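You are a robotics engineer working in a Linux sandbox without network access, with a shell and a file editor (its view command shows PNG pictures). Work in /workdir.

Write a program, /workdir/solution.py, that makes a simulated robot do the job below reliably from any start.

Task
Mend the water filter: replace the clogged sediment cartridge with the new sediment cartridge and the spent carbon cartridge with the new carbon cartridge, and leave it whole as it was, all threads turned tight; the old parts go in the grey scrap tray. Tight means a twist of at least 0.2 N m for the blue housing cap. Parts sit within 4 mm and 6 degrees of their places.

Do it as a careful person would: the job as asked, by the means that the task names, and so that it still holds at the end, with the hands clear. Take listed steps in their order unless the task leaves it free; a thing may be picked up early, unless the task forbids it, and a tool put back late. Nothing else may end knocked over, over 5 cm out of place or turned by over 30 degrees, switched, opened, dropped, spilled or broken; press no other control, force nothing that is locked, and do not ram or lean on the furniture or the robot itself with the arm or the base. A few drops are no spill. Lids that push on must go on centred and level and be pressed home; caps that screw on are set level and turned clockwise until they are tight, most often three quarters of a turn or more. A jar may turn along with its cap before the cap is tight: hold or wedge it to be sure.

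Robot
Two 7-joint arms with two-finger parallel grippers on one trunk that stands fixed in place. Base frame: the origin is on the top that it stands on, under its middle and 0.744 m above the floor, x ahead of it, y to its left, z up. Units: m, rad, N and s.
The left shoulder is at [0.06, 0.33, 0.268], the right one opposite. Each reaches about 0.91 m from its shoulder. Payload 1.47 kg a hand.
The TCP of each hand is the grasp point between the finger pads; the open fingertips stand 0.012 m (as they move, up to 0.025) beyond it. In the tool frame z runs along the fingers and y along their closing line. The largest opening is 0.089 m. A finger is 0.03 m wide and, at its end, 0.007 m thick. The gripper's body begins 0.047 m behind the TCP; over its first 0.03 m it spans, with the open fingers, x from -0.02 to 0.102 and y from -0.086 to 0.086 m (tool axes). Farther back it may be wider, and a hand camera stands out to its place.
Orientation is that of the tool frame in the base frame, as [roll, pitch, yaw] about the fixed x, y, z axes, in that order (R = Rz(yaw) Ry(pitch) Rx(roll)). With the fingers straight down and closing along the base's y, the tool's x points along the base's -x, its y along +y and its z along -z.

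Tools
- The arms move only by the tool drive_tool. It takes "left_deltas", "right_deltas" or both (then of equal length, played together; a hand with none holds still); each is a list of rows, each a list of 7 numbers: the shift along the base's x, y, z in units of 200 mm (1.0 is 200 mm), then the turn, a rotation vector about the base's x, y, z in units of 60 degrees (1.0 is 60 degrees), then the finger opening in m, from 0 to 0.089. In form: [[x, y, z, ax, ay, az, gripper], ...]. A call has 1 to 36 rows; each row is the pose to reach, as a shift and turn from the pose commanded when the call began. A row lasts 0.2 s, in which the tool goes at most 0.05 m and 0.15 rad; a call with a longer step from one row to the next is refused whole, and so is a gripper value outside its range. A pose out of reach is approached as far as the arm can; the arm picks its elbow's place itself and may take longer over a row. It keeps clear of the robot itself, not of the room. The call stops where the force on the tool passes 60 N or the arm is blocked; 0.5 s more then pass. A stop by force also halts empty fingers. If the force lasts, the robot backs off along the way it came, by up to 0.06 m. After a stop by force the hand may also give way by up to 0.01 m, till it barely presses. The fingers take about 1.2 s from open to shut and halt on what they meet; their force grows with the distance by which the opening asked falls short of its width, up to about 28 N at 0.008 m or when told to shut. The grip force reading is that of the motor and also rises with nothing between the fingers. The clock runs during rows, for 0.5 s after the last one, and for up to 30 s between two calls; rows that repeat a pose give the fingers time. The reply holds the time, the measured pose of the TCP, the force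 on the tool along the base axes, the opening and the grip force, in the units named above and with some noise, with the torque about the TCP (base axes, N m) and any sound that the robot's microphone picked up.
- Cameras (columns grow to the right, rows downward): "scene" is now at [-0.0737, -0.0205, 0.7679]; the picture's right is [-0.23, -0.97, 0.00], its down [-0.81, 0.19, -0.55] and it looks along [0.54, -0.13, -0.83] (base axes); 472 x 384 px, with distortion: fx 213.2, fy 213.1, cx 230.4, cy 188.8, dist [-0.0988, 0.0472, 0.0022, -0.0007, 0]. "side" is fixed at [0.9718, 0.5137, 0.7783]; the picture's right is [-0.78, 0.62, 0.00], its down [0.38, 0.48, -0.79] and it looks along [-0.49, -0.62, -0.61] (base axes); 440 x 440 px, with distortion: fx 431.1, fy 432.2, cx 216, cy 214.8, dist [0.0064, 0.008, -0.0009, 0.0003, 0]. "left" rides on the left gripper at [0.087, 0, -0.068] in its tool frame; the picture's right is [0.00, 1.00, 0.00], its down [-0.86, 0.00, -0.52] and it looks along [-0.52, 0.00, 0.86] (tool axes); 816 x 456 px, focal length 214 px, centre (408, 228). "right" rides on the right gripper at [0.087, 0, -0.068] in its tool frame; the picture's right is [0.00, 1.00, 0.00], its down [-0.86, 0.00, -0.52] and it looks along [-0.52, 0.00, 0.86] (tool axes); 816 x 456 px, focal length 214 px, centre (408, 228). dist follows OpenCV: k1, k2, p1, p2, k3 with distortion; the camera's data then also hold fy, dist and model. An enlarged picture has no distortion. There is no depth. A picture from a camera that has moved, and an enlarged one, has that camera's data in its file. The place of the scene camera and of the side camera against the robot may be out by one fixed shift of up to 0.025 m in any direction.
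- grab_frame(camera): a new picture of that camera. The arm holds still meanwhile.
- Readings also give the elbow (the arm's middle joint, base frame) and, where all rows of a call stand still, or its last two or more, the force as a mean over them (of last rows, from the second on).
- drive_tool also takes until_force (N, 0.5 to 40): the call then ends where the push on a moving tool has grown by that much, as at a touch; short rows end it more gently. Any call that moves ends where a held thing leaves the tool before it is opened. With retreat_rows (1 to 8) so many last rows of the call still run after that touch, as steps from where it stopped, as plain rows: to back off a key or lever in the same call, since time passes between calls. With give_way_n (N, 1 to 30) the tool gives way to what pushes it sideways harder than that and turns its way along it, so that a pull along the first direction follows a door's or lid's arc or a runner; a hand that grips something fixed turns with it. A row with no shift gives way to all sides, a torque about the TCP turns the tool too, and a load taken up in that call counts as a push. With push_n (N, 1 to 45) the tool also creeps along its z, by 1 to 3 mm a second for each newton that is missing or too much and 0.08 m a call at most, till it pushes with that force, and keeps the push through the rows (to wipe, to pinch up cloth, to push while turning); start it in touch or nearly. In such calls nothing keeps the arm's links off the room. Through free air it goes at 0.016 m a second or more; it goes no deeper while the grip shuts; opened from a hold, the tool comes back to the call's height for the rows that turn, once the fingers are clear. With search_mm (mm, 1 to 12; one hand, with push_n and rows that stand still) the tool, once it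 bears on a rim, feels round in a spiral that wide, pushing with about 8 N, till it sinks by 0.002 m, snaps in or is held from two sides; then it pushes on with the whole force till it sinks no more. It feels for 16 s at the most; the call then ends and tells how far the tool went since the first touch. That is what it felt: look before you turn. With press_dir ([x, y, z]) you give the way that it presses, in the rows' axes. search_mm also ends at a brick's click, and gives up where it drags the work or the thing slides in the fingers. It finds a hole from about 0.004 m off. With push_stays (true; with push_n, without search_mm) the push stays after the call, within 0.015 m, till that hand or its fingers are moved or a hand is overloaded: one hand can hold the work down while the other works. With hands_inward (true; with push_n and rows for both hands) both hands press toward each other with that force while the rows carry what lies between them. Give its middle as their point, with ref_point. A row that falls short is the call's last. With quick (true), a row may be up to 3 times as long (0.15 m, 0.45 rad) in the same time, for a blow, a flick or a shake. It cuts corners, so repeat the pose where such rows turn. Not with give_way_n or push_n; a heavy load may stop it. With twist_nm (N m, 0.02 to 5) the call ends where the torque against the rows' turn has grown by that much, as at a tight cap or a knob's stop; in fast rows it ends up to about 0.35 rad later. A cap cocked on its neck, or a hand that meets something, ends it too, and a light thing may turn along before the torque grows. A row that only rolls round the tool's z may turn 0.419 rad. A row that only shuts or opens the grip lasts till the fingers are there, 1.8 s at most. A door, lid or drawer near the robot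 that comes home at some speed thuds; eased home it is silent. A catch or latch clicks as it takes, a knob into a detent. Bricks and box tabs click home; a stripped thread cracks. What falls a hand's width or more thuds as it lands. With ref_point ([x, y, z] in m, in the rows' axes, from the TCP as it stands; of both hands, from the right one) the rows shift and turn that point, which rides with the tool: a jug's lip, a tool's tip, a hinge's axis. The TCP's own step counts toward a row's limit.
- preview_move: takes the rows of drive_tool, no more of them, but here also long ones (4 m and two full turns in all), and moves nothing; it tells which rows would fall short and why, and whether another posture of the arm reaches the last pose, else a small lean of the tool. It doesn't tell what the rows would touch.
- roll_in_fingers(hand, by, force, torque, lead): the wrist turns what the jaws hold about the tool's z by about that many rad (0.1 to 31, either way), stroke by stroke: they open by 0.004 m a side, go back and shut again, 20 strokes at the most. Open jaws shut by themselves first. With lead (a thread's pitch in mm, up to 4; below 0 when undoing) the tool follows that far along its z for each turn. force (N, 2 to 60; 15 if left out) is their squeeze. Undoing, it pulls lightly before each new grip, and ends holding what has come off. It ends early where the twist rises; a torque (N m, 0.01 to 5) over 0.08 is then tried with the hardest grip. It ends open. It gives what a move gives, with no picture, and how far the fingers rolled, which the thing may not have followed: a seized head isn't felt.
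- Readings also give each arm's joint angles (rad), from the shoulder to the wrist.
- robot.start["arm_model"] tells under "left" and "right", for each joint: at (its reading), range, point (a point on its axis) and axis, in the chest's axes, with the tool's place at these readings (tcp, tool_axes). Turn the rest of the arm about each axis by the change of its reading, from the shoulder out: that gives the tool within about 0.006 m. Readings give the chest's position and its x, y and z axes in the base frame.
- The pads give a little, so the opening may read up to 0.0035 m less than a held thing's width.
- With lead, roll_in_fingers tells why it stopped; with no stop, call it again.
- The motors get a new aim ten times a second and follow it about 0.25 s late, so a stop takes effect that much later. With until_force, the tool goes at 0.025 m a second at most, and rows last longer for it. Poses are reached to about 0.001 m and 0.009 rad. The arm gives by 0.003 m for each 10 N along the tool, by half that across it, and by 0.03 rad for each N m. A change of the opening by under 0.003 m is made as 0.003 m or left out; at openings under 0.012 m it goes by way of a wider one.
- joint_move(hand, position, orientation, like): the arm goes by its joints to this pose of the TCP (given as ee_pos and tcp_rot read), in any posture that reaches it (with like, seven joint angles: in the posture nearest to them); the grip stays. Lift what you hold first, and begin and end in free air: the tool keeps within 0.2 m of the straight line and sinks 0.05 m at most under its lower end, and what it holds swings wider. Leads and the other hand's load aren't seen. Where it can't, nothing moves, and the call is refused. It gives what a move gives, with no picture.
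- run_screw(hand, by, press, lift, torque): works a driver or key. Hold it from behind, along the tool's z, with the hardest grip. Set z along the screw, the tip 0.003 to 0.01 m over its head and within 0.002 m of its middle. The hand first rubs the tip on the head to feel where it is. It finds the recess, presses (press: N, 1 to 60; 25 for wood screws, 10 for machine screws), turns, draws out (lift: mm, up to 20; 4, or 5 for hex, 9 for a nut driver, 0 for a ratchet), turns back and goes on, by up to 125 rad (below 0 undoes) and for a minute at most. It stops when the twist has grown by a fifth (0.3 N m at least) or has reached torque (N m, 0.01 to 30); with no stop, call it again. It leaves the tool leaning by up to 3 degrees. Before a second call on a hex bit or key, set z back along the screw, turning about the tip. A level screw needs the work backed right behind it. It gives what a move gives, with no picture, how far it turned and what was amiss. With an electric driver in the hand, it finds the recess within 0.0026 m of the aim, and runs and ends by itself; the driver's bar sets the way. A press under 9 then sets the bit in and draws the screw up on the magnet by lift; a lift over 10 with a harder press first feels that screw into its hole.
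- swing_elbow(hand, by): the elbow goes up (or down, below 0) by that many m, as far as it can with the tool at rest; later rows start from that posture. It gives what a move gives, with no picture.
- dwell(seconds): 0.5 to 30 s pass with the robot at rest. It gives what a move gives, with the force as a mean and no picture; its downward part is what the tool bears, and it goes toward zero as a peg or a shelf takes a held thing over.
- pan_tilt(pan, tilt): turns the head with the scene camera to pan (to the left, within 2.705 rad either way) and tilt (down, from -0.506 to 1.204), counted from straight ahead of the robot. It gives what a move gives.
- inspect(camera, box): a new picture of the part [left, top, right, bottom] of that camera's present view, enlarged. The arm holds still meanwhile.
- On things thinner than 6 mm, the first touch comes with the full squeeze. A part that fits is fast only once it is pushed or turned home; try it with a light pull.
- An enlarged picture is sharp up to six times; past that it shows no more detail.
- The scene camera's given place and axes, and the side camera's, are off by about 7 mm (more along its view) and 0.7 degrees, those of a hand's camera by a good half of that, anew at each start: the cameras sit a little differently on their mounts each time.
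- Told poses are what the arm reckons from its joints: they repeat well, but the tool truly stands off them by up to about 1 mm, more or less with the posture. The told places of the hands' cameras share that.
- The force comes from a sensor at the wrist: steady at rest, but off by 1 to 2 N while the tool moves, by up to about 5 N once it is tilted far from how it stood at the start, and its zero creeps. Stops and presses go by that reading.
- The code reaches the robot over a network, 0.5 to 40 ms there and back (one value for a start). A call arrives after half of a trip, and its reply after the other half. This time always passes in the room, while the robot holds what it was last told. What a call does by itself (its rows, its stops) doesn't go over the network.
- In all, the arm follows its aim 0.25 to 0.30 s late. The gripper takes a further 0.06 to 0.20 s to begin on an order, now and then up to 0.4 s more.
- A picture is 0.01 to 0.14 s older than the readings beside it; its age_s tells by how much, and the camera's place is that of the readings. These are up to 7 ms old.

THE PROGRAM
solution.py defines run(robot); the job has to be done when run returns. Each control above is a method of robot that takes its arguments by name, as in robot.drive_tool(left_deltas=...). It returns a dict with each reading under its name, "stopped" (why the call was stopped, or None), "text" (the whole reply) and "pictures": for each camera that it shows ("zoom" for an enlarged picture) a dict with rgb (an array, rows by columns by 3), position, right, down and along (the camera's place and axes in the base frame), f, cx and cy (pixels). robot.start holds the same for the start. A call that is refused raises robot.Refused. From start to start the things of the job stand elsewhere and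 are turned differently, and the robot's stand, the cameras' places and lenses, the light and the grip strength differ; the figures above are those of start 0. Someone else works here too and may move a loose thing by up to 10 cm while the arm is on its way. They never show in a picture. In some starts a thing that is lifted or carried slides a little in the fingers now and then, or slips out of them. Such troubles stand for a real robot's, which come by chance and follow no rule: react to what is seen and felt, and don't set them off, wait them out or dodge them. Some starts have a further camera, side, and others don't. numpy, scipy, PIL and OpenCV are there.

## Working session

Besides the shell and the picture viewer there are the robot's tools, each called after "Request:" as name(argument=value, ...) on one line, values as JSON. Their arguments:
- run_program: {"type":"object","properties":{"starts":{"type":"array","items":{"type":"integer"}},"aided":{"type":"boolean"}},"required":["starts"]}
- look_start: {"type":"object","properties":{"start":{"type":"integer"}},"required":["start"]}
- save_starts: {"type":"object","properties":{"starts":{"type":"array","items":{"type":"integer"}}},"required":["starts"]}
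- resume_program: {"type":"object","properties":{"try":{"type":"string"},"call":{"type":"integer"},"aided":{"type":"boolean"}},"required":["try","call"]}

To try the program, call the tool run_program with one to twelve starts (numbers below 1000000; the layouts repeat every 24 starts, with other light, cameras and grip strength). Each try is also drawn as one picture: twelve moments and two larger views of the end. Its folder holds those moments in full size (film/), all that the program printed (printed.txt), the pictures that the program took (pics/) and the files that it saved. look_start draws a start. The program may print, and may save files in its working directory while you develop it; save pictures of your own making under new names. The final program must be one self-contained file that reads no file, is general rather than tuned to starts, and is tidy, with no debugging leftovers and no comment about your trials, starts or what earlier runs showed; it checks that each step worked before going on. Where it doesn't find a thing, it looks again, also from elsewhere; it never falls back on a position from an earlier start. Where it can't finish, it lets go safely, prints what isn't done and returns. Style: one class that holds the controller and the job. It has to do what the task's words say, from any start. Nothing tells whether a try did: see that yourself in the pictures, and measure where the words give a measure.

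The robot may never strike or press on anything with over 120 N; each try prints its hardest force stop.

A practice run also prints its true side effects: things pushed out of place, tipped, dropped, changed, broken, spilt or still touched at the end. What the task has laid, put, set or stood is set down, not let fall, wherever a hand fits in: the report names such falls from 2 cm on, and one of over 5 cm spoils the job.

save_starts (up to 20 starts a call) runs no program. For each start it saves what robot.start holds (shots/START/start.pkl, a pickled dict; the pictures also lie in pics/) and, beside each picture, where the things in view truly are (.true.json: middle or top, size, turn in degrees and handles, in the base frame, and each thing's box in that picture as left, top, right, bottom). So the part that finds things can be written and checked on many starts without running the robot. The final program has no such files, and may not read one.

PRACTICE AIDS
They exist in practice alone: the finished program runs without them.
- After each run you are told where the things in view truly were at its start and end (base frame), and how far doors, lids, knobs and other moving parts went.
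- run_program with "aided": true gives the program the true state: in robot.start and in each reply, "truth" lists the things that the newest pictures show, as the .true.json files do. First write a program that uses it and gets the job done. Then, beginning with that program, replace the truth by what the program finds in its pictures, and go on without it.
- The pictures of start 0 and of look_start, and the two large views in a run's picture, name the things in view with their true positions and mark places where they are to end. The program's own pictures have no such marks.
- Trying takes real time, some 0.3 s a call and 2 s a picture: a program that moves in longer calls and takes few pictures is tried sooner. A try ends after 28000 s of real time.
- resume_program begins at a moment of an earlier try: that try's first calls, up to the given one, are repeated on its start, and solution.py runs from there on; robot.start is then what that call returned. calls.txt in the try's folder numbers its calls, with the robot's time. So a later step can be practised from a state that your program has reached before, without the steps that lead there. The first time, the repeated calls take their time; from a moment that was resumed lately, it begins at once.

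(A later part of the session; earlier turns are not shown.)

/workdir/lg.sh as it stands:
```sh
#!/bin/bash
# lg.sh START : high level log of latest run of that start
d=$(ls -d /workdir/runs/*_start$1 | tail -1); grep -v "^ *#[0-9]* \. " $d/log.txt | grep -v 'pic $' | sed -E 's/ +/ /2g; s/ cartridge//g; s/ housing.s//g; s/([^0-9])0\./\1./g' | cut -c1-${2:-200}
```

```bash
cd /workdir && ./lg.sh 2 210 | head -150
```

```text
> survey
 #4 pic TRUE three stage [.616, .029, .057]y85t0 new sediment[.591, -.412, .017]y1t90 new carbon c[.592, -.155, .034]y173t72 resin cartri[.634, .108, .088]y85t0 blue housing[.62, -.065, .143]y85t0 blue housing[
 #6 pic TRUE grey scrap t[.545, .332, .013]y104t0
 #15 pic TRUE bo[.581, -.278, .0]y93t0
 = calibrate -> True s1.024 z-.0061 (7.4s)
 = orient_filter -> [-.6636,.3649] [.6272 .0207 7.774 ] (.0s)
 = find_tray -> solid[.54 .332 .012] (.4s)
 = search <new carbon None [. . 1.]> -> [[.4702,[ .5941 -.1563 .0327],[-.0823 .9561 .2813]],[.4592,[ .5952 -.1569 .0326],[-.0891 .9525 .2911]],[.4572,[ .5938 -.1562 .0312],[-.0934 .955 .2814]]..16] (12.3s)
 = search <new sediment None [. . 1.]> -> [[.4874,[ .5917 -.4125 .0159],[-.0221 .9995 .021 ]],[.3022,[.018 .3915 .0478],[ .512 -.6256 .5887]],[.2932,[ .1018 -.1373 .0389],[-.0793 .9955 .0519]]..16] (11.7s)
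> prepare 0
 > locate <new sediment [ .5917 -.4125 .0159] [-.02 1. .02]>
  = search <new sediment [ .5917 -.4125 .0159] [-.02 1. .02]> [ .5917 -.4125 .0159] -> [[.5106,[ .591 -.4138 .0164],[-.0215 .9995 -.0234]],[.4294,[ .5897 -.4209 .0244],[-.0261 .986 -.1645]],[.2403,[ .6247 -.372
  = polish <new sediment [ .5897 -.4132 .0165] [-.02 1. .02]> -> .5267 (.2s)
 > restand <new sediment [ .5897 -.4132 .0165] [-.02 1. .02]> [V,V,V] [ .6203 -.0654 .0871]
  = plan <new sediment [ .5897 -.4132 .0165] [-.02 1. .02]> -> plan(hold([-.0195 . .0208],[ .949 -. -.315]) open .069 [[ .5902 -.4385 .0296],z[-.01 .33 -.94]]) (4.8s)
  > pick plan(hold([-.0195 . .0208],[ .949 -. -.315]) open .069 [[ .5902 -.4385 .0296],z[-.01 .33 -.94]]) [V,V,V]
   = polish <new sediment [ .5897 -.4141 .0189] [ .01 -1. .02]> -> .6514 (.3s)
  > set_down <lambda>
   = carry_to <lambda> -> [[[ .5104 -.296 .0804],z[ .95 -. -.32]],.0693] (.2s)
   = lower [[ .5104 -.296 .0804],z[ .95 -. -.32]] .0200 -> .0124 (.0s)
   #44 pic TRUE new sediment[.527, -.296, .067]y124t0
   = score_of .7678 -> .7678 (.0s)
   > unwind
> prepare 1
 > locate <new carbon [ .5941 -.1563 .0327] [-.08 .96 .28]>
  = search <new carbon [ .5941 -.1563 .0327] [-.08 .96 .28]> [ .5941 -.1563 .0327] -> [[.6460,[ .5918 -.1564 .0333],[-.088 .9464 .3107]],[.6371,[ .593 -.157 .0343],[-.0854 .9463 .3117]],[.6355,[ .5921 -.1565 .0
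  = polish <new carbon [ .5931 -.157 .0336] [-.09 .94 .32]> -> .5436 (.2s)
 > restand <new carbon [ .5931 -.157 .0336] [-.09 .94 .32]> [V,V,V] [.6272 .0207 .0871]
  = plan <new carbon [ .5931 -.157 .0336] [-.09 .94 .32]> -> plan(hold([.0182 . .0247],[-.867 -. -.498]) open .069 [[ .6006 -.1866 .0355],z[-.4 .69 -.6 ]]) (3.7s)
  > pick plan(hold([.0182 . .0247],[-.867 -. -.498]) open .069 [[ .6006 -.1866 .0355],z[-.4 .69 -.6 ]]) [V,V,V]
   = polish <new carbon [ .5935 -.1567 .0332] [-.08 .94 .32]> -> .2810 (.2s)
  > set_down <lambda>
   = carry_to <lambda> -> [[[ .452 -.1312 .0834],z[-.84 .22 -.5 ]],.0693] (.6s)
   = lower [[ .452 -.1312 .0834],z[-.84 .22 -.5 ]] .0200 -> .0017 (.0s)
   #70 pic TRUE new carbon c[.44, -.127, .056]y133t180
   = score_of .3756 -> .3756 (.0s)
   > unwind
> open_housing 0
 > unscrew <sediment cap [ .6203 -.0654 .1425] [. . 1.]>
  = refit_filter -> True [.6271 .0193 7.779 ] (.7s)
  = refit_filter -> True [.6265 .0194 7.7731] (1.5s)
  = comes_away -> False (.0s)
  = comes_away -> False (.0s)
  = comes_away -> True (.0s)
 > set_down <lambda>
  = carry_to <lambda> -> [[[.464 .004 .0709],z[ . . -1.]],.0654] (.3s)
  = lower [[.464 .004 .0709],z[ . . -1.]] .0200 -> .0020 (.0s)
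  #109 pic TRUE blue housing[.463, .002, .03]y45t0
  = score_of .4838 -> .4838 (.0s)
  > unwind
> scrap_old 0
 > take <clogged sediment [ .6196 -.0667 .0871] [. . 1.]> tray_goals
  = refit_filter -> True [.6266 .0189 7.7752] (.9s)
  = plan <clogged sediment [ .6198 -.0672 .0871] [. . 1.]> -> plan(hold([-.0094 . .0609],[ .199 -. -.98 ]) open .069 [[ .619 -.0645 .1487],z[ .05 -.19 -.98]]) (1.0s)
  > pick plan(hold([-.0094 . .0609],[ .199 -. -.98 ]) open .069 [[ .619 -.0645 .1487],z[ .05 -.19 -.98]]) [V,V]
   = refit_filter -> True [.6265 .0189 7.7746] (1.0s)
 > set_down tray_goals
  = carry_to tray_goals -> [[[.4938 .32 .1209],z[ .2 -. -.98]],.0693] (.4s)
  = lower [[.4938 .32 .1209],z[ .2 -. -.98]] .0200 -> .0006 (.0s)
  #133 pic TRUE clogged sedi[.495, .321, .061]y160t0
  = score_of .7294 -> .7294 (.0s)
  > unwind
 = find_tray [.54 .332 .0119] -> solid[.54 .336 .012] (.3s)
> insert_new 0
 > take <new sediment [ .5247 -.2966 .0678] [-. -. 1.]> <lambda>
  > locate <new sediment [ .5247 -.2966 .0678] [-. -. 1.]>
   = search <new sediment [ .5247 -.2966 .0678] [-. -. 1.]> [ .5247 -.2966 .0678] -> [[.7854,[ .5261 -.298 .0645],[.0009 .0147 .9999]],[.4490,[ .6011 -.0966 .092 ],[-.2655 -.3795 .8863]],[.2801,[ .4911 -.1592 .
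   = polish <new sediment [ .5277 -.297 .0613] [-. . 1.]> -> .6436 (.2s)
  = plan <new sediment [ .5277 -.297 .0613] [-. . 1.]> -> plan(hold([. . .059],[-. -. -1.]) open .069 [[ .5277 -.297 .1204],z[ . -. -1.]]) (.5s)
  > pick plan(hold([. . .059],[-. -. -1.]) open .069 [[ .5277 -.297 .1204],z[ . -. -1.]]) [V,V]
   = polish <new sediment [ .5266 -.2984 .0667] [-. -. 1.]> -> .7467 (.4s)
  #157 pic TRUE new sediment[.62, -.067, .2]y49t0
  = refit_filter -> False [.6265 .0189 7.7746] (.3s)
  #161 pic TRUE new sediment[.738, -.095, .208]y-147t23
  #164 pic TRUE new sediment[.513, .01, .194]y124t23
  = refit_filter -> True [.6276 .0201 7.7848] (.6s)
  = refit_filter -> False [.6276 .0201 7.7848] (.4s)
  #171 pic TRUE new sediment[.562, -.106, .214]y-141t0
  #174 pic TRUE new sediment[.739, -.092, .208]y-147t23
  = refit_filter -> True [.6291 .0198 7.7848] (.6s)
 = carry_to <lambda> -> [[[ .6216 -.066 .1462],z[ . . -1.]],.0693] (4.5s)
 = lower [[ .6216 -.066 .1462],z[ . . -1.]] -> .0019 (.0s)
 #182 pic TRUE new sediment[.621, -.066, .088]y64t0
 = score_of .4837 -> .4837 (.0s)
> close_housing 0
 > take <sediment cap [.4648 .0036 .0307] [ . -. 1.]> <lambda>
  > locate <sediment cap [.4648 .0036 .0307] [ . -. 1.]>
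   = search <sediment cap [.4648 .0036 .0307] [ . -. 1.]> [.4648 .0036 .0307] -> [[.6224,[ .4638 -.0003 .0386],[-.1538 .1084 .9821]],[.6140,[.4652 .0001 .0411],[-.1349 .0841 .9873]],[.6053,[.4626 .0035 .039 ],[
   = polish <sediment cap [.4621 .0016 .0292] [-. . 1.]> -> .3071 (.2s)
  = plan <sediment cap [.4621 .0016 .0292] [-. . 1.]> -> plan(hold([. . .0422],[-. -. -1.]) open .065 [[.4621 .0016 .0713],z[ . -. -1.]]) (.2s)
  > pick plan(hold([. . .0422],[-. -. -1.]) open .065 [[.4621 .0016 .0713],z[ . -. -1.]]) [V,V]
   #192 pic TRUE blue housing[.45, .002, .03]y45t1
   = polish <sediment cap [.4621 .0013 .0355] [-. . 1.]> -> .3060 (.4s)
   !! pick: the fingers missed the sediment cap
Trouble: the fingers missed the sediment cap.
> recover
 > unwind
> close_housing 0
 > take <sediment cap [.4621 .0013 .0355] [-. . 1.]> <lambda>
  > locate <sediment cap [.4621 .0013 .0355] [-. . 1.]>
   #200 pic TRUE blue housing[.364, -.004, .03]y45t0
   = search <sediment cap [.4621 .0013 .0355] [-. . 1.]> [.4621 .0013 .0355] -> [[.7499,[ .3642 -.0059 .0366],[.0816 .0726 .994 ]],[.7199,[ .3642 -.0058 .0382],[.1979 .1179 .9731]],[.7132,[ .3662 -.0067 .042 ],
   #205 preview right hand would fall short: row 10, 11 (row 10: joint 3, 7 at its end (1 is at the shoulder); short by .001 m and 1.222 rad; another posture of the arm reaches the last pose)
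   = search <sediment cap [ .3642 -.0059 .0366] [.08 .07 .99]> [ .3642 -.0059 .0366] -> [[.6729,[ .3656 -.0066 .0375],[-.0861 .0295 .9959]],[.6603,[ .367 -.0042 .0413],[-.0392 .0063 .9992]],[.6257,[ .3606 -.006
   = polish <sediment cap [ .3638 -.0051 .0296] [-. -. 1.]> -> .4830 (.3s)
  = plan <sediment cap [ .3638 -.0051 .0296] [-. -. 1.]> -> None (.0s)
  > restand <sediment cap [ .3638 -.0051 .0296] [-. -. 1.]> [V,V] [ .6231 -.0663 .1425]
   = plan <sediment cap [ .3638 -.0051 .0296] [-. -. 1.]> -> None (.0s)
   = plan <sediment cap [ .3638 -.0051 .0296] [-. -. 1.]> -> None (.0s)
   !! restand: no hand can grip the sediment cap where it is
Trouble: no hand can grip the sediment cap where it is.
> recover
 > unwind
> close_housing 0
 > take <sediment cap [ .3638 -.0051 .0296] [-. -. 1.]> <lambda>
  > locate <sediment cap [ .3638 -.0051 .0296] [-. -. 1.]>
   #215 preview right hand would fall short: row 11, 12, 13, 14 (row 11: joint 7 at its end (1 is at the shoulder); short by .001 m and .925 rad; another posture of the arm reaches the last pose)
   = search <sediment cap [ .3638 -.0051 .0296] [-. -. 1.]> [ .3638 -.0051 .0296] -> [[.6399,[ .3693 -.0054 .034 ],[ .2526 -.0254 .9672]],[.6356,[ .3686 -.0048 .0337],[ .2389 -.0059 .971 ]],[.6181,[ .3695 -.004
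   = polish <sediment cap [ .3689 -.0056 .0193] [ .24 -.02 .97]> -> .4993 (.1s)
  > restand <sediment cap [ .3689 -.0056 .0193] [ .24 -.02 .97]> [V,V] [ .6231 -.0663 .1425]
   = plan <sediment cap [ .3689 -.0056 .0193] [ .24 -.02 .97]> -> plan(hold([. . .0422],[-. -. -1.]) open .065 [[ .3789 -.0066 .0603],z[-.24 .02 -.97]]) (.4s)
   > pick plan(hold([. . .0422],[-. -. -1.]) open .065 [[ .3789 -.0066 .0603],z[-.24 .02 -.97]]) [V,V]
    = polish <sediment cap [ .3682 -.0072 .0194] [ .24 -.01 .97]> -> .3293 (.2s)
    !! pick: the fingers missed the sediment cap
Trouble: the fingers missed the sediment cap.
> recover
 > unwind
> close_housing 0
 > take <sediment cap [ .3682 -.0072 .0194] [ .24 -.01 .97]> <lambda>
  > locate <sediment cap [ .3682 -.0072 .0194] [ .24 -.01 .97]>
   #236 preview right hand would fall short: row 13, 14, 15, 16, 17 (row 13: joint 7 at its end (1 is at the shoulder); short by .001 m and 1.379 rad; another posture of the arm reaches the last pose)
   #237 preview right hand would fall short: row 12, 13, 14, 15, 16, 17, 18 (row 12: joint 7 at its end (1 is at the shoulder); short by .001 m and 1.623 rad; another posture of the arm reaches the last pose)
   #238 preview right hand would fall short: row 12, 13, 14, 15, 16, 17 (row 12: joint 7 at its end (1 is at the shoulder); short by .001 m and 1.536 rad; another posture of the arm reaches the last pose)
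   #239 preview right hand would fall short: row 11, 12, 13, 14 (row 11: joint 7 at its end (1 is at the shoulder); short by .002 m and 1.379 rad; another posture of the arm reaches the last pose)
   = search <sediment cap [ .3682 -.0072 .0194] [ .24 -.01 .97]> [ .3682 -.0072 .0194] -> [[.7195,[ .364 -.0031 .0388],[ .1299 -.1334 .9825]],[.7166,[ .3637 -.0036 .0393],[ .1103 -.1487 .9827]],[.7160,[ .3626 -
   = polish <sediment cap [ .3656 -.0045 .0342] [ .13 -.13 .98]> -> .3797 (.2s)
  > restand <sediment cap [ .3656 -.0045 .0342] [ .13 -.13 .98]> [V,V] [ .6231 -.0663 .1425]
   = plan <sediment cap [ .3656 -.0045 .0342] [ .13 -.13 .98]> -> plan(hold([. . .0422],[-. -. -1.]) open .065 [[ .3711 -.0098 .0756],z[-.13 .13 -.98]]) (.5s)
   > pick plan(hold([. . .0422],[-. -. -1.]) open .065 [[ .3711 -.0098 .0756],z[-.13 .13 -.98]]) [V,V]
    = polish <sediment cap [ .3671 -.0082 .0254] [ .12 -.11 .99]> -> .6130 (.3s)
   > set_down <lambda>
    = carry_to <lambda> -> [[[ .464 -.008 .0709],z[ . . -1.]],.0654] (.4s)
    = lower [[ .464 -.008 .0709],z[ . . -1.]] .0200 -> .0034 (.0s)
    #260 pic TRUE blue housing[.463, -.008, .03]y22t0
    = score_of .7310 -> .7310 (.0s)
    > unwind
  > locate <sediment cap [ .4645 -.0082 .0321] [-. -. 1.]>
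   = search <sediment cap [ .4645 -.0082 .0321] [-. -. 1.]> [ .4645 -.0082 .0321] -> [[.6410,[ .4648 -.0071 .0367],[-.0899 -.1066 .9902]],[.6368,[ .4625 -.0097 .0418],[.0291 .1486 .9885]],[.6337,[ .4652 -.0074 
   = polish <sediment cap [ .4634 -.0081 .0291] [-. -. 1.]> -> .5356 (.1s)
  = plan <sediment cap [ .4634 -.0081 .0291] [-. -. 1.]> -> plan(hold([. . .0422],[-. -. -1.]) open .065 [[ .4634 -.0081 .0713],z[ . . -1.]]) (.3s)
```

```bash
cd /workdir && ./lg.sh 2 210 | tail -n +151; grep -n "^ *#\(19[0-9]\) " runs/015_start2/log.txt | cut -c1-220
```

```text
  > pick plan(hold([. . .0422],[-. -. -1.]) open .065 [[ .4634 -.0081 .0713],z[ . . -1.]]) [V,V]
   = polish <sediment cap [ .4637 -.0085 .0299] [-. -. 1.]> -> .3633 (.5s)
  #279 pic TRUE blue housing[.624, -.067, .204]y6t0
  = refit_filter -> True [.6265 .0191 7.7704] (.2s)
 = carry_to <lambda> -> [[[ .6231 -.0663 .1846],z[ . . -1.]],.0654] (.7s)
 = lower [[ .6231 -.0663 .1926],z[ . . -1.]] -> .0039 (.0s)
 > screw <sediment cap [ .6231 -.0663 .1505] [. . 1.]>
  !! screw: the fingers missed the sediment cap
Trouble: the fingers missed the sediment cap.
> recover
 > unwind
> close_housing 0
 #306 pic TRUE three stage [.533, -.115, .062]y150t3 new sediment[.617, -.149, .095]y138t3 new carbon c[.402, -.248, .018]y-33t90 resin cartri[.469, -.062, .09]y163t3 blue housing[.619, -.146, .15]y12t3 blue ho
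 = refit_filter -> False [.6291 .0198 7.7848] (1.3s)
 = refit_filter -> False [.6291 .0198 7.7848] (1.1s)
 = refit_filter -> False [.6291 .0198 7.7848] (1.2s)
 !! close_housing: the filter was not found again
Trouble: the filter was not found again.
> recover
 > unwind
> close_housing 0
 = refit_filter -> False [.6291 .0198 7.7848] (1.4s)
 = refit_filter -> True [ .5442 -.1056 8.8893] (1.4s)
 = refit_filter -> True [ .5435 -.1054 8.9075] (.9s)
 = refit_filter -> True [ .5436 -.1053 8.9102] (1.8s)
 > screw <sediment cap [ .6188 -.1478 .1477] [. . 1.]>
  > tighten
 #360 pic TRUE three stage [.529, -.117, .062]y148t3 new sediment[.613, -.154, .095]y136t3 blue housing[.614, -.151, .15]y0t3 blue housing[.541, -.106, .148]y-129t3 blue housing[.467, -.061, .145]y148t3 spent c
 = refit_filter -> True [ .54 -.1078 8.8749] (1.2s)
 !! close_housing: the sediment cap is tight but not down
Trouble: the sediment cap is tight but not down.
> recover
 > unwind
FAILED close_housing 0
238:   #191 . r t360.6 p[0.4623, 0.0014, 0.1366] psi0.089 F[-0.3, -0.5, 0.1] T[0.09, -0.04, 0.02] q5=0.4 w0.0888 g0.1 ez0.52   
239:   #192 pic TRUE blue housing[0.45, 0.002, 0.03]y45t1
241:   #193 . r t362.4 p[0.4624, 0.0013, 0.1365] psi0.093 F[-0.2, -0.5, 0.2] T[0.09, -0.03, 0.02] q5=0.4 w0.0647 g0.1 ez0.52   
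242:   #194 . r t365.4 p[0.4617, 0.0011, 0.0777] psi0.091 F[-0.1, -0.1, 0.1] T[0.04, -0.01, 0.02] q5=0.6 w0.0647 g0.0 ez0.50 {'until_force': 5}  
243:   #195 . r t367.6 p[0.4617, 0.0011, 0.0775] psi0.091 F[-0.1, -0.3, 0.2] T[0.07, -0.02, 0.02] q5=0.6 w0.0 g17.3 ez0.50   
247: #196 . r t369.6 p[0.4617, 0.0011, 0.0774] psi0.091 F[-0.2, -0.3, 0.2] T[0.06, -0.03, 0.02] q5=0.6 w0.0601 g0.2 ez0.50   
248: #197 . r t371.1 p[0.4622, 0.0008, 0.1428] psi0.094 F[-0.3, -0.2, 0.3] T[0.06, -0.03, 0.01] q5=0.4 w0.0601 g0.1 ez0.52   
253:   #199 . r t374.0 p[0.4396, -0.0136, 0.2202] psi-1.267 F[0.0, -0.4, 0.1] T[0.06, 0.0, 0.01] q5=0.4 w0.0888 g0.0 ez0.54   
```

```bash
cd /workdir && awk '/#279 pic/,/#306 pic/' runs/015_start2/log.txt | cut -c1-230
```

```text
  #279 pic TRUE blue housing[0.624, -0.067, 0.204]y6t0
  = refit_filter -> True [0.6265 0.0191 7.7704]  (0.2s)
 = carry_to <lambda> -> [[[ 0.6231 -0.0663  0.1846],z[ 0.  0. -1.]],0.0654]   (0.7s)
  #280 . r t506.8 p[0.6232, -0.0665, 0.2454] psi0.091 F[-0.2, -0.1, -1.1] T[0.04, -0.01, 0.02] q5=-0.5 w0.0424 g27.3 ez0.48   
  #281 . r t509.2 p[0.6227, -0.0667, 0.2046] psi0.082 F[0.0, -0.4, -0.9] T[0.09, 0.02, 0.03] q5=-0.5 w0.0424 g27.1 ez0.47 {'until_force': 3.5}  
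  #282 . r t511.8 p[0.6234, -0.0666, 0.1965] psi0.083 F[-0.5, -0.6, 0.2] T[0.09, 0.02, 0.03] q5=-0.5 w0.0424 g27.0 ez0.47 {'until_force': 3.5} STOP stopped in row 10 (right hand): the force on the tool changed by as much as was as
 = lower [[ 0.6231 -0.0663  0.1926],z[ 0.  0. -1.]] -> 0.0039   (0.0s)
 #283 . r t513.4 p[0.6234, -0.0667, 0.1964] psi0.083 F[0.1, -0.4, 0.0] T[0.07, 0.02, 0.03] q5=-0.5 w0.0576 g0.2 ez0.47   
 #284 . r t514.4 p[0.6223, -0.0656, 0.1922] psi0.089 F[0.0, -0.1, -0.1] T[0.04, -0.01, 0.02] q5=-0.5 w0.0576 g0.1 ez0.47 {'until_force': 4}  
 #285 . r t516.3 p[0.6225, -0.066, 0.1923] psi2.305 F[0.1, 0.0, 0.0] T[0.02, 0.03, 0.02] q5=-0.8 w0.0576 g0.0 ez0.44   
 #286 . r t518.0 p[0.6226, -0.066, 0.1925] psi2.303 F[0.0, -0.2, 0.0] T[0.05, 0.02, 0.03] q5=-0.8 w0.0424 g27.6 ez0.44   
 > screw <sediment housing's cap [ 0.6231 -0.0663  0.1505] [0. 0. 1.]>
  #287 . r t525.8 p[0.6212, -0.0671, 0.1891] psi-2.302 F[-6.4, -2.2, 0.7] T[0.03, -0.02, 0.05] q5=-0.2 w0.0428 g27.7 ez0.49 {'twist_nm': 0.25}  
  #288 . r t527.9 p[0.6212, -0.067, 0.1888] psi-2.304 F[0.1, 0.0, -0.2] T[0.01, 0.03, 0.02] q5=-0.2 w0.0576 g0.0 ez0.48   
  #289 . r t528.6 p[0.6234, -0.0661, 0.19] psi-2.295 F[-0.2, 0.0, -0.1] T[0.02, -0.02, 0.02] q5=-0.2 w0.0576 g0.1 ez0.49 {'until_force': 4}  
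  #290 . r t531.8 p[0.6239, -0.0652, 0.1896] psi2.305 F[-0.5, 0.5, -0.1] T[-0.02, -0.03, 0.0] q5=-0.8 w0.0576 g0.0 ez0.44   
  #291 . r t533.6 p[0.6238, -0.0665, 0.1898] psi2.301 F[-1.6, -2.2, 0.6] T[0.06, 0.0, 0.01] q5=-0.8 w0.0428 g27.2 ez0.44   
  #292 . r t541.4 p[0.6214, -0.0614, 0.1871] psi-2.300 F[-2.8, 4.6, 0.1] T[-0.03, -0.07, 0.03] q5=-0.2 w0.0428 g26.8 ez0.49 {'twist_nm': 0.25}  
  #293 . r t543.4 p[0.6214, -0.0613, 0.1871] psi-2.300 F[0.0, 0.0, 0.1] T[0.01, 0.01, 0.03] q5=-0.2 w0.0576 g0.0 ez0.49   
  #294 . r t544.3 p[0.6258, -0.0704, 0.1867] psi-2.299 F[-0.1, 0.0, -0.3] T[0.02, 0.01, 0.03] q5=-0.2 w0.0576 g0.0 ez0.48 {'until_force': 4}  
  #295 . r t547.5 p[0.625, -0.0707, 0.1871] psi2.305 F[-0.4, 0.0, -0.2] T[0.04, -0.04, 0.02] q5=-0.8 w0.0576 g0.1 ez0.44   
  #296 . r t549.3 p[0.626, -0.0678, 0.1874] psi2.292 F[1.9, 4.4, -0.3] T[0.19, -0.04, 0.02] q5=-0.8 w0.0428 g27.2 ez0.44   
  #297 . r t557.1 p[0.6222, -0.0595, 0.1847] psi-2.300 F[-0.5, 13.0, -0.3] T[0.32, 0.03, 0.18] q5=-0.2 w0.0428 g27.0 ez0.48 {'twist_nm': 0.25}  
  #298 . r t559.1 p[0.6222, -0.0595, 0.1846] psi-2.302 F[0.0, -0.2, -0.3] T[0.04, 0.02, 0.03] q5=-0.2 w0.0576 g0.1 ez0.48   
  #299 . r t560.2 p[0.6251, -0.0758, 0.1836] psi-2.303 F[-1.6, 2.7, -0.7] T[0.1, 0.03, -0.02] q5=-0.2 w0.058 g1.1 ez0.49 {'until_force': 4}  
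  #300 . r t563.4 p[0.6191, -0.0722, 0.1885] psi2.291 F[-17.6, 1.4, 8.4] T[-0.15, 0.24, -0.5] q5=-0.7 w0.0601 g5.0 ez0.45   
  #301 . r t565.6 p[0.6204, -0.0717, 0.1884] psi2.303 F[-12.9, 2.4, 6.9] T[0.0, 0.17, -0.08] q5=-0.7 w0.0 g20.6 ez0.44   
  !! screw: the fingers missed the sediment housing's cap
Trouble: the fingers missed the sediment housing's cap.
> recover
 #302 . r t568.4 p[0.6205, -0.0717, 0.1884] psi2.305 F[0.2, -0.1, -0.2] T[0.04, 0.04, 0.02] q5=-0.7 w0.0595 g0.0 ez0.44   
 #303 . r t569.9 p[0.6271, -0.077, 0.2494] psi2.308 F[0.2, -0.1, -0.1] T[0.04, 0.03, 0.01] q5=-0.7 w0.0595 g0.0 ez0.46   
 > unwind
> close_housing 0
 #305 . r t574.4 p[0.6182, -0.0656, 0.2731] psi-0.006 F[-0.1, -0.1, -0.3] T[0.02, 0.01, 0.02] q5=-0.4 w0.0884 g0.0 ez0.48   
 #306 pic TRUE three stage [0.533, -0.115, 0.062]y150t3 new sediment[0.617, -0.149, 0.095]y138t3 new carbon c[0.402, -0.248, 0.018]y-33t90 resin cartri[0.469, -0.062, 0.09]y163t3 blue housing[0.619, -0.146, 0.15]y12t3 blue housing
```

View /workdir/runs/015_start2/film.png

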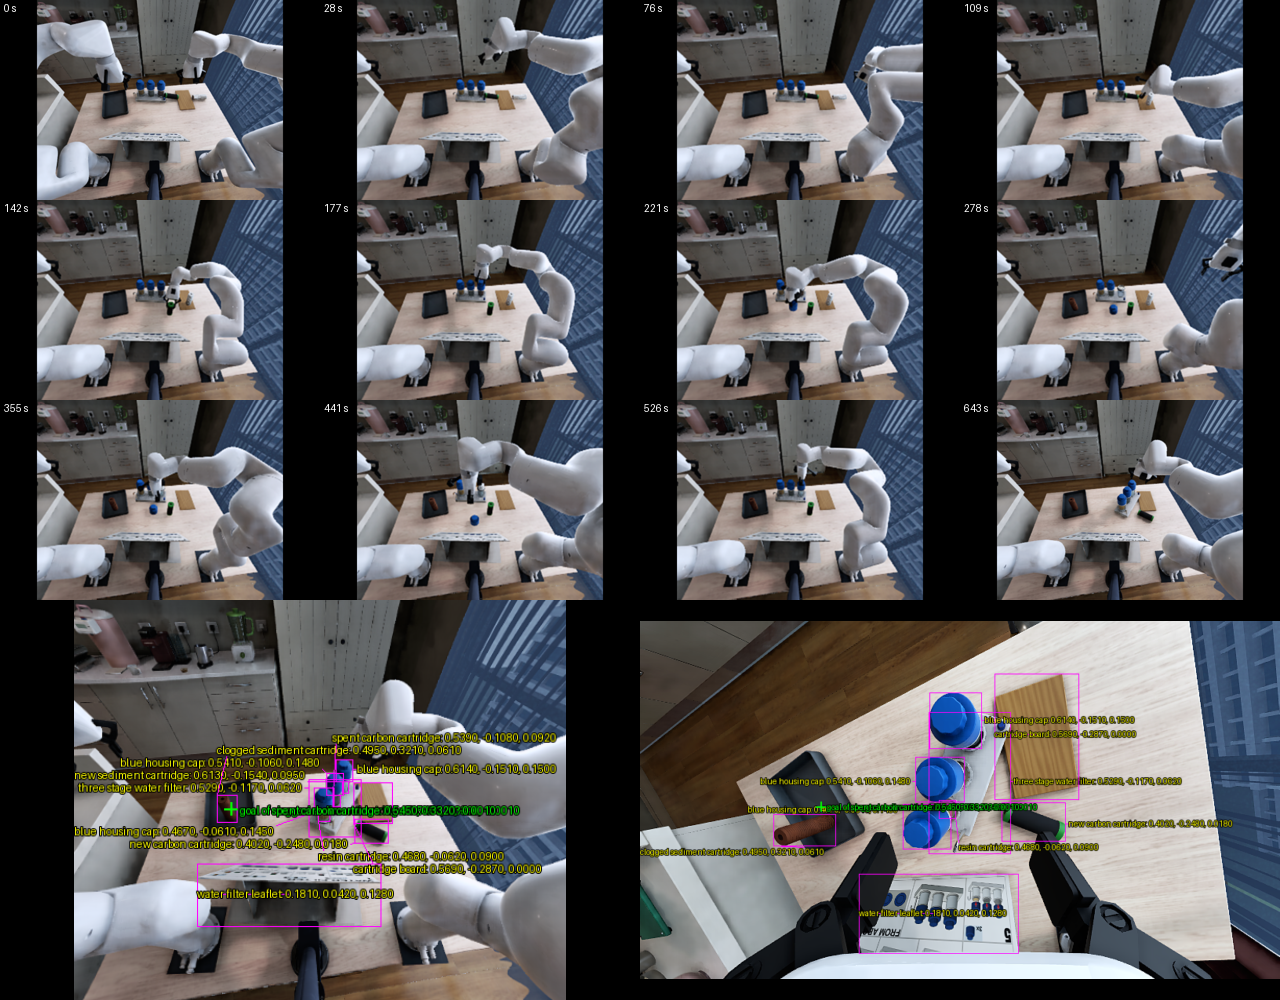

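```bash
cd /workdir && ./lg.sh 3 180 | awk '/> open_housing 0/,0' | head -90
```

```text
> open_housing 0
 > unscrew <sediment cap [ .5807 -.1508 .1488] [. . 1.]>
  = refit_filter -> True [ .5958 -.0614 7.6964] (1.2s)
  = refit_filter -> True [ .5942 -.0614 7.6804] (1.7s)
  = comes_away -> False (.0s)
  = comes_away -> False (.0s)
  = comes_away -> False (.0s)
  = comes_away -> True (.0s)
 > set_down <lambda>
  = carry_to <lambda> -> [[[ .536 -.32 .0715],z[ . . -1.]],.0678] (.3s)
  = lower [[ .536 -.32 .0715],z[ . . -1.]] .0200 -> .0134 (.0s)
  #94 pic TRUE blue housing[.535, -.32, .042]y-101t0
  = score_of .7979 -> .7979 (.0s)
  > unwind
> scrap_old 0
 > take <clogged sediment [ .5784 -.1514 .0903] [. . 1.]> tray_goals
  = refit_filter -> True [ .5959 -.0626 7.6973] (.7s)
  = plan <clogged sediment [ .5816 -.1528 .0903] [. . 1.]> -> plan(hold([-.0098 . .0623],[ .199 -. -.98 ]) open .072 [[ .5792 -.1542 .1533],z[ .17 .1 -.98]]) (1.0s)
  > pick plan(hold([-.0098 . .0623],[ .199 -. -.98 ]) open .072 [[ .5792 -.1542 .1533],z[ .17 .1 -.98]]) [V,V]
   = refit_filter -> True [ .5961 -.0628 7.6929] (1.7s)
 > set_down tray_goals
  = carry_to tray_goals -> [[[.4584 .2251 .1237],z[ .1 .17 -.98]],.0719] (.5s)
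  = lower [[.4584 .2251 .1237],z[ .1 .17 -.98]] .0200 -> .0013 (.0s)
  #116 pic TRUE clogged sedi[.459, .226, .064]y109t0
  = score_of .8012 -> .8012 (.0s)
  > unwind
 = find_tray [.504 .236 .0097] -> solid[.504 .236 .01 ] (.3s)
> insert_new 0
 > take <new sediment [ .4165 -.1281 .0599] [-. . 1.]> <lambda>
  > locate <new sediment [ .4165 -.1281 .0599] [-. . 1.]>
   = search <new sediment [ .4165 -.1281 .0599] [-. . 1.]> [ .4165 -.1281 .0599] -> [[.6399,[ .4151 -.1317 .0569],[-.0052 .0178 .9998]],[.4103,[.5713 .0169 .0654],[-.4939 -.4688 .7
   = polish <new sediment [ .4155 -.1303 .0561] [-. . 1.]> -> .6666 (.1s)
  = plan <new sediment [ .4155 -.1303 .0561] [-. . 1.]> -> plan(hold([. . .0605],[-. -. -1.]) open .072 [[ .4155 -.1303 .1166],z[ . -. -1.]]) (.6s)
  > pick plan(hold([. . .0605],[-. -. -1.]) open .072 [[ .4155 -.1303 .1166],z[ . -. -1.]]) [V,V]
   = polish <new sediment [ .4159 -.1306 .0562] [-. . 1.]> -> .4770 (.4s)
  #143 pic TRUE new sediment[.581, -.153, .212]y128t0
  = refit_filter -> False [ .5961 -.0628 7.6929] (.2s)
  #147 pic TRUE new sediment[.474, -.171, .22]y-99t0
  #150 pic TRUE new sediment[.646, -.206, .219]y-71t0
  = refit_filter -> True [ .5974 -.0623 6.9929] (.9s)
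  #153 pic TRUE new sediment[.552, -.212, .219]y-103t0
  #156 pic TRUE new sediment[.443, -.086, .22]y-120t0
  = refit_filter -> True [ .5968 -.0626 6.4929] (.5s)
  #159 pic TRUE new sediment[.508, -.082, .212]y-3t0
  = refit_filter -> True [ .5564 -.0422 7.1928] (.3s)
  #162 pic TRUE new sediment[.402, -.086, .219]y-117t0
  #165 pic TRUE new sediment[.582, -.171, .2]y-98t23
  = refit_filter -> False [ .5564 -.0422 7.1928] (.5s)
  = refit_filter -> True [ .5978 -.0613 7.8284] (.5s)
  #174 pic TRUE new sediment[.525, -.193, .219]y-64t0
  #177 pic TRUE new sediment[.704, -.178, .213]y-70t23
  = refit_filter -> True [ .5984 -.0608 7.8284] (.6s)
  #181 pic TRUE new sediment[.596, -.152, .213]y147t0
  = refit_filter -> False [ .5984 -.0608 7.8284] (.2s)
  = refit_filter -> True [ .5983 -.0609 7.8284] (.5s)
 = carry_to <lambda> -> [[[ .5961 -.1521 .1508],z[ . . -1.]],.0719] (8.9s)
 = lower [[ .5961 -.1521 .1508],z[ . . -1.]] -> .0977 (.0s)
 = lower [[ .5902 -.1498 .1508],z[ . . -1.]] -> .0977 (.0s)
 !! insert_new: the new sediment does not go home
Trouble: the new sediment does not go home.
> recover
 > set_down <lambda>
   !! carry_to: the new sediment slipped out of the fingers
Trouble: the new sediment slipped out of the fingers.
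> recover
 > unwind
> insert_new 0
 > take <new sediment [ .4299 -.1531 .0317] [. . 1.]> <lambda>
  > locate <new sediment [ .4299 -.1531 .0317] [. . 1.]>
   #204 pic TRUE new sediment[.438, -.159, .06]y-135t0
   = search <new sediment [ .4299 -.1531 .0317] [. . 1.]> [ .4299 -.1531 .0317] -> [[.6052,[ .4383 -.1589 .0582],[ .002 -.0139 .9999]],[.4050,[ .3001 -.0213 .0683],[ .2607 -.2015 .
   = polish <new sediment [ .4363 -.1598 .0567] [-. . 1.]> -> .3746 (.2s)
  = plan <new sediment [ .4363 -.1598 .0567] [-. . 1.]> -> plan(hold([. . .0605],[-. -. -1.]) open .072 [[ .4363 -.1598 .1172],z[ . -. -1.]]) (.7s)
  > pick plan(hold([. . .0605],[-. -. -1.]) open .072 [[ .4363 -.1598 .1172],z[ . -. -1.]]) [V,V]
   = polish <new sediment [ .4367 -.1617 .0559] [ . -. 1.]> -> .5287 (.4s)
  #219 pic TRUE new sediment[.597, -.154, .213]y135t0
  = refit_filter -> False [ .5983 -.0609 7.8284] (.2s)
  #223 pic TRUE new sediment[.525, -.19, .22]y-76t0
  #226 pic TRUE new sediment[.705, -.176, .214]y-81t23
  = refit_filter -> True [ .5982 -.061 7.6727] (.7s)
  = refit_filter -> False [ .5982 -.061 7.6727] (.2s)
  #234 pic TRUE new sediment[.647, -.202, .212]y-86t1
  #237 pic TRUE new sediment[.477, -.166, .212]y-110t0
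  = refit_filter -> True [ .5971 -.0623 7.9227] (.6s)
  #240 pic TRUE new sediment[.605, -.155, .205]y132t0
  = refit_filter -> False [ .5971 -.0623 7.9227] (.3s)
  #244 pic TRUE new sediment[.712, -.168, .208]y-84t23
  #247 pic TRUE new sediment[.527, -.197, .212]y-81t0
  = refit_filter -> True [ .5982 -.061 7.9227] (.6s)
 = carry_to <lambda> -> [[[ .6034 -.1534 .1508],z[ . . -1.]],.0719] (5.8s)
```

```bash
cd /workdir && ./lg.sh 7 220 | awk '/> scrap_old 0/,0' | head -40; grep -n "blocked" -B6 -A12 runs/015_start7/log.txt | cut -c1-250 | head -50
```

```text
> scrap_old 0
 > take <clogged sediment [ .6254 -.0847 .087 ] [. . 1.]> tray_goals
  = refit_filter -> True [ .6116 -.0015 8.033 ] (.5s)
  = plan <clogged sediment [ .6268 -.085 .087 ] [. . 1.]> -> plan(hold([-.0192 . .0598],[ .389 -. -.921]) open .068 [[ .6228 -.089 .1496],z[ .28 .28 -.92]]) (1.0s)
  > pick plan(hold([-.0192 . .0598],[ .389 -. -.921]) open .068 [[ .6228 -.089 .1496],z[ .28 .28 -.92]]) [V,V]
   = refit_filter -> True [ .612 -.0011 8.0344] (.8s)
 > set_down tray_goals
  = carry_to tray_goals -> [[[.5282 .2778 .1223],z[ .19 .34 -.92]],.0685] (.4s)
  = lower [[.5282 .2778 .1223],z[ .19 .34 -.92]] .0200 -> .0503 (.0s)
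  !! set_down: the clogged sediment did not come to rest where it should
Trouble: the clogged sediment did not come to rest where it should.
> recover
 > set_down <lambda>
   !! carry_to: the arm fell short of its aim
Trouble: the arm fell short of its aim.
> recover
 > set_down <lambda>
  = carry_to <lambda> -> [[[.3934 .1066 .1183],z[-.1 .38 -.92]],.0685] (.2s)
  = lower [[.3934 .1066 .1183],z[-.1 .38 -.92]] .0200 -> .0002 (.0s)
  #153 pic TRUE clogged sedi[.393, .112, .057]y160t0 water filter[.213, .041, .129]y82t0
  = score_of .7398 -> .7398 (.0s)
  > unwind
> scrap_old 0
 = find_tray [.576 .284 .0134] -> solid[.576 .284 .013] (.3s)
 > take <clogged sediment [.3925 .1128 .0559] [ . -. 1.]> tray_goals
  > locate <clogged sediment [.3925 .1128 .0559] [ . -. 1.]>
   #165 preview left hand would fall short: row 11, 12 (row 11: joint 7 at its end (1 is at the shoulder); short by .002 m and .611 rad; another posture of the arm reaches the last pose)
   #166 preview left hand would fall short: row 11, 12 (row 11: joint 7 at its end (1 is at the shoulder); short by .0 m and .716 rad; another posture of the arm reaches the last pose)
   #167 preview left hand would fall short: row 10 (row 10: joint 7 at its end (1 is at the shoulder); short by .002 m and .908 rad; another posture of the arm reaches the last pose)
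   #168 preview left hand would fall short: row 11, 12 (row 11: joint 7 at its end (1 is at the shoulder); short by .002 m and .82 rad; another posture of the arm reaches the last pose)
   #169 preview left hand would fall short: row 12, 13, 14 (row 12: the arm would meet the robot's body; short by .0 m and .541 rad; another posture of the arm reaches the last pose)
   #170 preview left hand would fall short: row 12, 13, 14, 15 (row 12: joint 7 at its end (1 is at the shoulder); short by .0 m and .698 rad; another posture of the arm reaches the last pose)
   #171 preview left hand would fall short: row 11, 12 (row 11: joint 7 at its end (1 is at the shoulder); short by .002 m and .803 rad; another posture of the arm reaches the last pose)
   #172 preview left hand would fall short: row 11, 12 (row 11: joint 7 at its end (1 is at the shoulder); short by .002 m and .89 rad; another posture of the arm reaches the last pose)
   #173 preview left hand would fall short: row 11, 12 (row 11: the arm would meet the robot's body; short by .001 m and .559 rad; another posture of the arm reaches the last pose)
   !! locate: the hand's camera cannot get a view
Trouble: the hand's camera cannot get a view.
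> recover
 > unwind
> scrap_old 0
78-   #60 . r t124.1 p[0.5074, -0.5196, 0.0327] psi-1.275 F[0.3, -0.1, -0.2] T[0.02, 0.05, 0.03] q5=2.5 w0.0687 g0.1 ez0.37 {'until_force': 5}  
79-   #61 . r t125.8 p[0.5074, -0.5196, 0.0329] psi-1.275 F[0.4, 0.2, 0.1] T[-0.05, 0.04, 0.03] q5=2.5 w0.0435 g27.1 ez0.37   
80-   #62 . r t127.1 p[0.5069, -0.5199, 0.048] psi-1.273 F[0.4, -0.1, -1.1] T[0.01, 0.06, 0.02] q5=2.5 w0.0435 g26.7 ez0.37 {'until_force': 7}  
81-   #63 . r t128.3 p[0.5075, -0.5187, 0.083] psi-1.276 F[0.3, -0.1, -1.0] T[0.0, 0.05, 0.03] q5=2.6 w0.0435 g27.8 ez0.39   
82-  > set_down <lambda>
83-    #65 . r t133.6 p[0.4934, -0.2682, 0.2495] psi-0.361 F[-0.7, -0.4, 0.5] T[-0.04, 0.06, 0.03] q5=2.0 w0.0435 g26.9 ez0.56   
84:    #66 . r t136.0 p[0.4786, -0.1868, 0.1618] psi-0.117 F[-1.0, -0.4, 0.3] T[-0.06, 0.1, 0.03] q5=3.1 w0.0435 g27.0 ez0.36  STOP stopped in row 8 (right hand): the arm was blocked (forearm on something outside); the commanded pose is now t ['harde
85:    !! carry_to: the arm was stopped: stopped in row 8 (right hand): the arm was blocked (forearm on something outside); the commanded pose is now the measured one
86:Trouble: the arm was stopped: stopped in row 8 (right hand): the arm was blocked (forearm on something outside); the commanded pose is now the measured one.
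87-> recover
88- #67 . r t136.7 p[0.478, -0.186, 0.1661] psi-0.116 F[-1.4, -0.8, 0.2] T[-0.05, 0.08, 0.06] q5=3.0 w0.0435 g26.9 ez0.37   ['hardest press of base, trunk or arm so far: 75 N', 'stops so far: 1']
89- > set_down <lambda>
90-   #69 . r t141.8 p[0.4246, -0.1295, 0.1354] psi1.804 F[1.6, 0.0, -1.5] T[0.11, 0.21, 0.15] q5=1.0 w0.0435 g27.3 ez0.46   ['stops so far: 1']
91-   #70 . r t143.0 p[0.4151, -0.1222, 0.1294] psi2.097 F[1.5, -0.1, -1.6] T[0.1, 0.17, 0.14] q5=1.0 w0.0435 g27.4 ez0.42   ['stops so far: 1']
92-  = carry_to <lambda> -> [[[ 0.4158 -0.1228  0.0798],z[-0.82  0.47 -0.32]],0.0685]   (0.6s)
93-   #71 . r t143.7 p[0.4153, -0.1222, 0.1293] psi2.095 F[1.6, -0.2, -1.5] T[0.1, 0.16, 0.14] q5=1.0 w0.0435 g27.5 ez0.42   ['stops so far: 1']
94-   #72 . r t145.8 p[0.4161, -0.1223, 0.0919] psi2.096 F[1.6, 0.0, -1.4] T[0.09, 0.14, 0.16] q5=1.0 w0.0435 g27.2 ez0.40 {'until_force': 3.5}  ['stops so far: 1']
95-   #73 . r t148.2 p[0.416, -0.1221, 0.0841] psi2.097 F[1.3, 0.3, -0.3] T[0.11, 0.19, 0.15] q5=1.0 w0.0435 g27.4 ez0.39 {'until_force': 3.5} STOP stopped in row 9 (right hand): the force on the tool changed by as much as was asked; the commanded po
96-  = lower [[ 0.4158 -0.1228  0.0798],z[-0.82  0.47 -0.32]] 0.0200 -> 0.0043   (0.0s)
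97-  #74 . r t149.8 p[0.416, -0.1221, 0.0841] psi2.097 F[1.4, 0.3, -0.8] T[0.1, 0.18, 0.17] q5=1.0 w0.0687 g0.1 ez0.39   ['stops so far: 1']
98-  #75 . r t151.3 p[0.4159, -0.1225, 0.1499] psi2.096 F[1.2, 0.1, -0.8] T[0.1, 0.17, 0.13] q5=1.0 w0.0687 g0.0 ez0.42   ['stops so far: 1']
--
175-   #136 . r t254.9 p[0.6225, -0.0889, 0.1642] psi0.381 F[-0.4, -0.5, -0.4] T[0.02, -0.02, 0.01] q5=1.5 w0.0435 g27.7 ez0.39 {'until_force': 7}  ['stops so far: 1']
176-   #137 . r t256.9 p[0.6228, -0.0885, 0.2618] psi0.380 F[-0.1, -0.2, -0.4] T[-0.01, 0.0, 0.01] q5=1.4 w0.0435 g28.0 ez0.42   ['stops so far: 1']
177- > set_down tray_goals
178-   #139 . r t261.4 p[0.5286, 0.2781, 0.1783] psi0.135 F[0.7, -1.4, -0.9] T[0.13, 0.05, 0.07] q5=1.6 w0.0435 g27.3 ez0.33   ['hardest press of base, trunk or arm so far: 75 N', 'stops so far: 1']
179-  = carry_to tray_goals -> [[[0.5282 0.2778 0.1223],z[ 0.19  0.34 -0.92]],0.0685]   (0.4s)
180-   #140 . r t262.1 p[0.526, 0.2794, 0.1777] psi0.134 F[0.4, -0.5, -0.5] T[0.02, 0.06, 0.04] q5=1.6 w0.0435 g27.2 ez0.33   ['hardest press of base, trunk or arm so far: 75 N', 'stops so far: 1']
181:   #141 . r t264.0 p[0.535, 0.2761, 0.1726] psi0.132 F[0.3, -0.3, -0.9] T[0.01, 0.04, 0.03] q5=1.6 w0.0435 g27.8 ez0.33 {'until_force': 3.5} STOP stopped in row 7 (right hand): the arm was blocked (upper arm on something outside); the commanded p
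182-  = lower [[0.5282 0.2778 0.1223],z[ 0.19  0.34 -0.92]] 0.0200 -> 0.0503   (0.0s)
183-  !! set_down: the clogged sediment cartridge did not come to rest where it should
184-Trouble: the clogged sediment cartridge did not come to rest where it should.
185-> recover
186- #142 . r t264.7 p[0.5347, 0.2762, 0.1767] psi0.133 F[0.3, -0.4, -0.7] T[0.02, 0.05, 0.03] q5=1.6 w0.0435 g27.7 ez0.33   ['hardest press of base, trunk or arm so far: 75 N', 'stops so far: 2']
187- > set_down <lambda>
188-   #144 . r t267.6 p[0.3907, 0.1065, 0.1596] psi0.908 F[0.8, -0.2, -0.8] T[0.02, 0.11, 0.05] q5=1.5 w0.0435 g27.9 ez0.40   ['hardest press of base, trunk or arm so far: 75 N', 'stops so far: 2']
189-   !! carry_to: the arm fell short of its aim
190-Trouble: the arm fell short of its aim.
191-> recover
192- #145 . r t268.6 p[0.3913, 0.1064, 0.1789] psi0.911 F[0.7, -0.1, -1.1] T[0.02, 0.1, 0.05] q5=1.5 w0.0435 g27.9 ez0.40   ['stops so far: 2']
193- > set_down <lambda>
```

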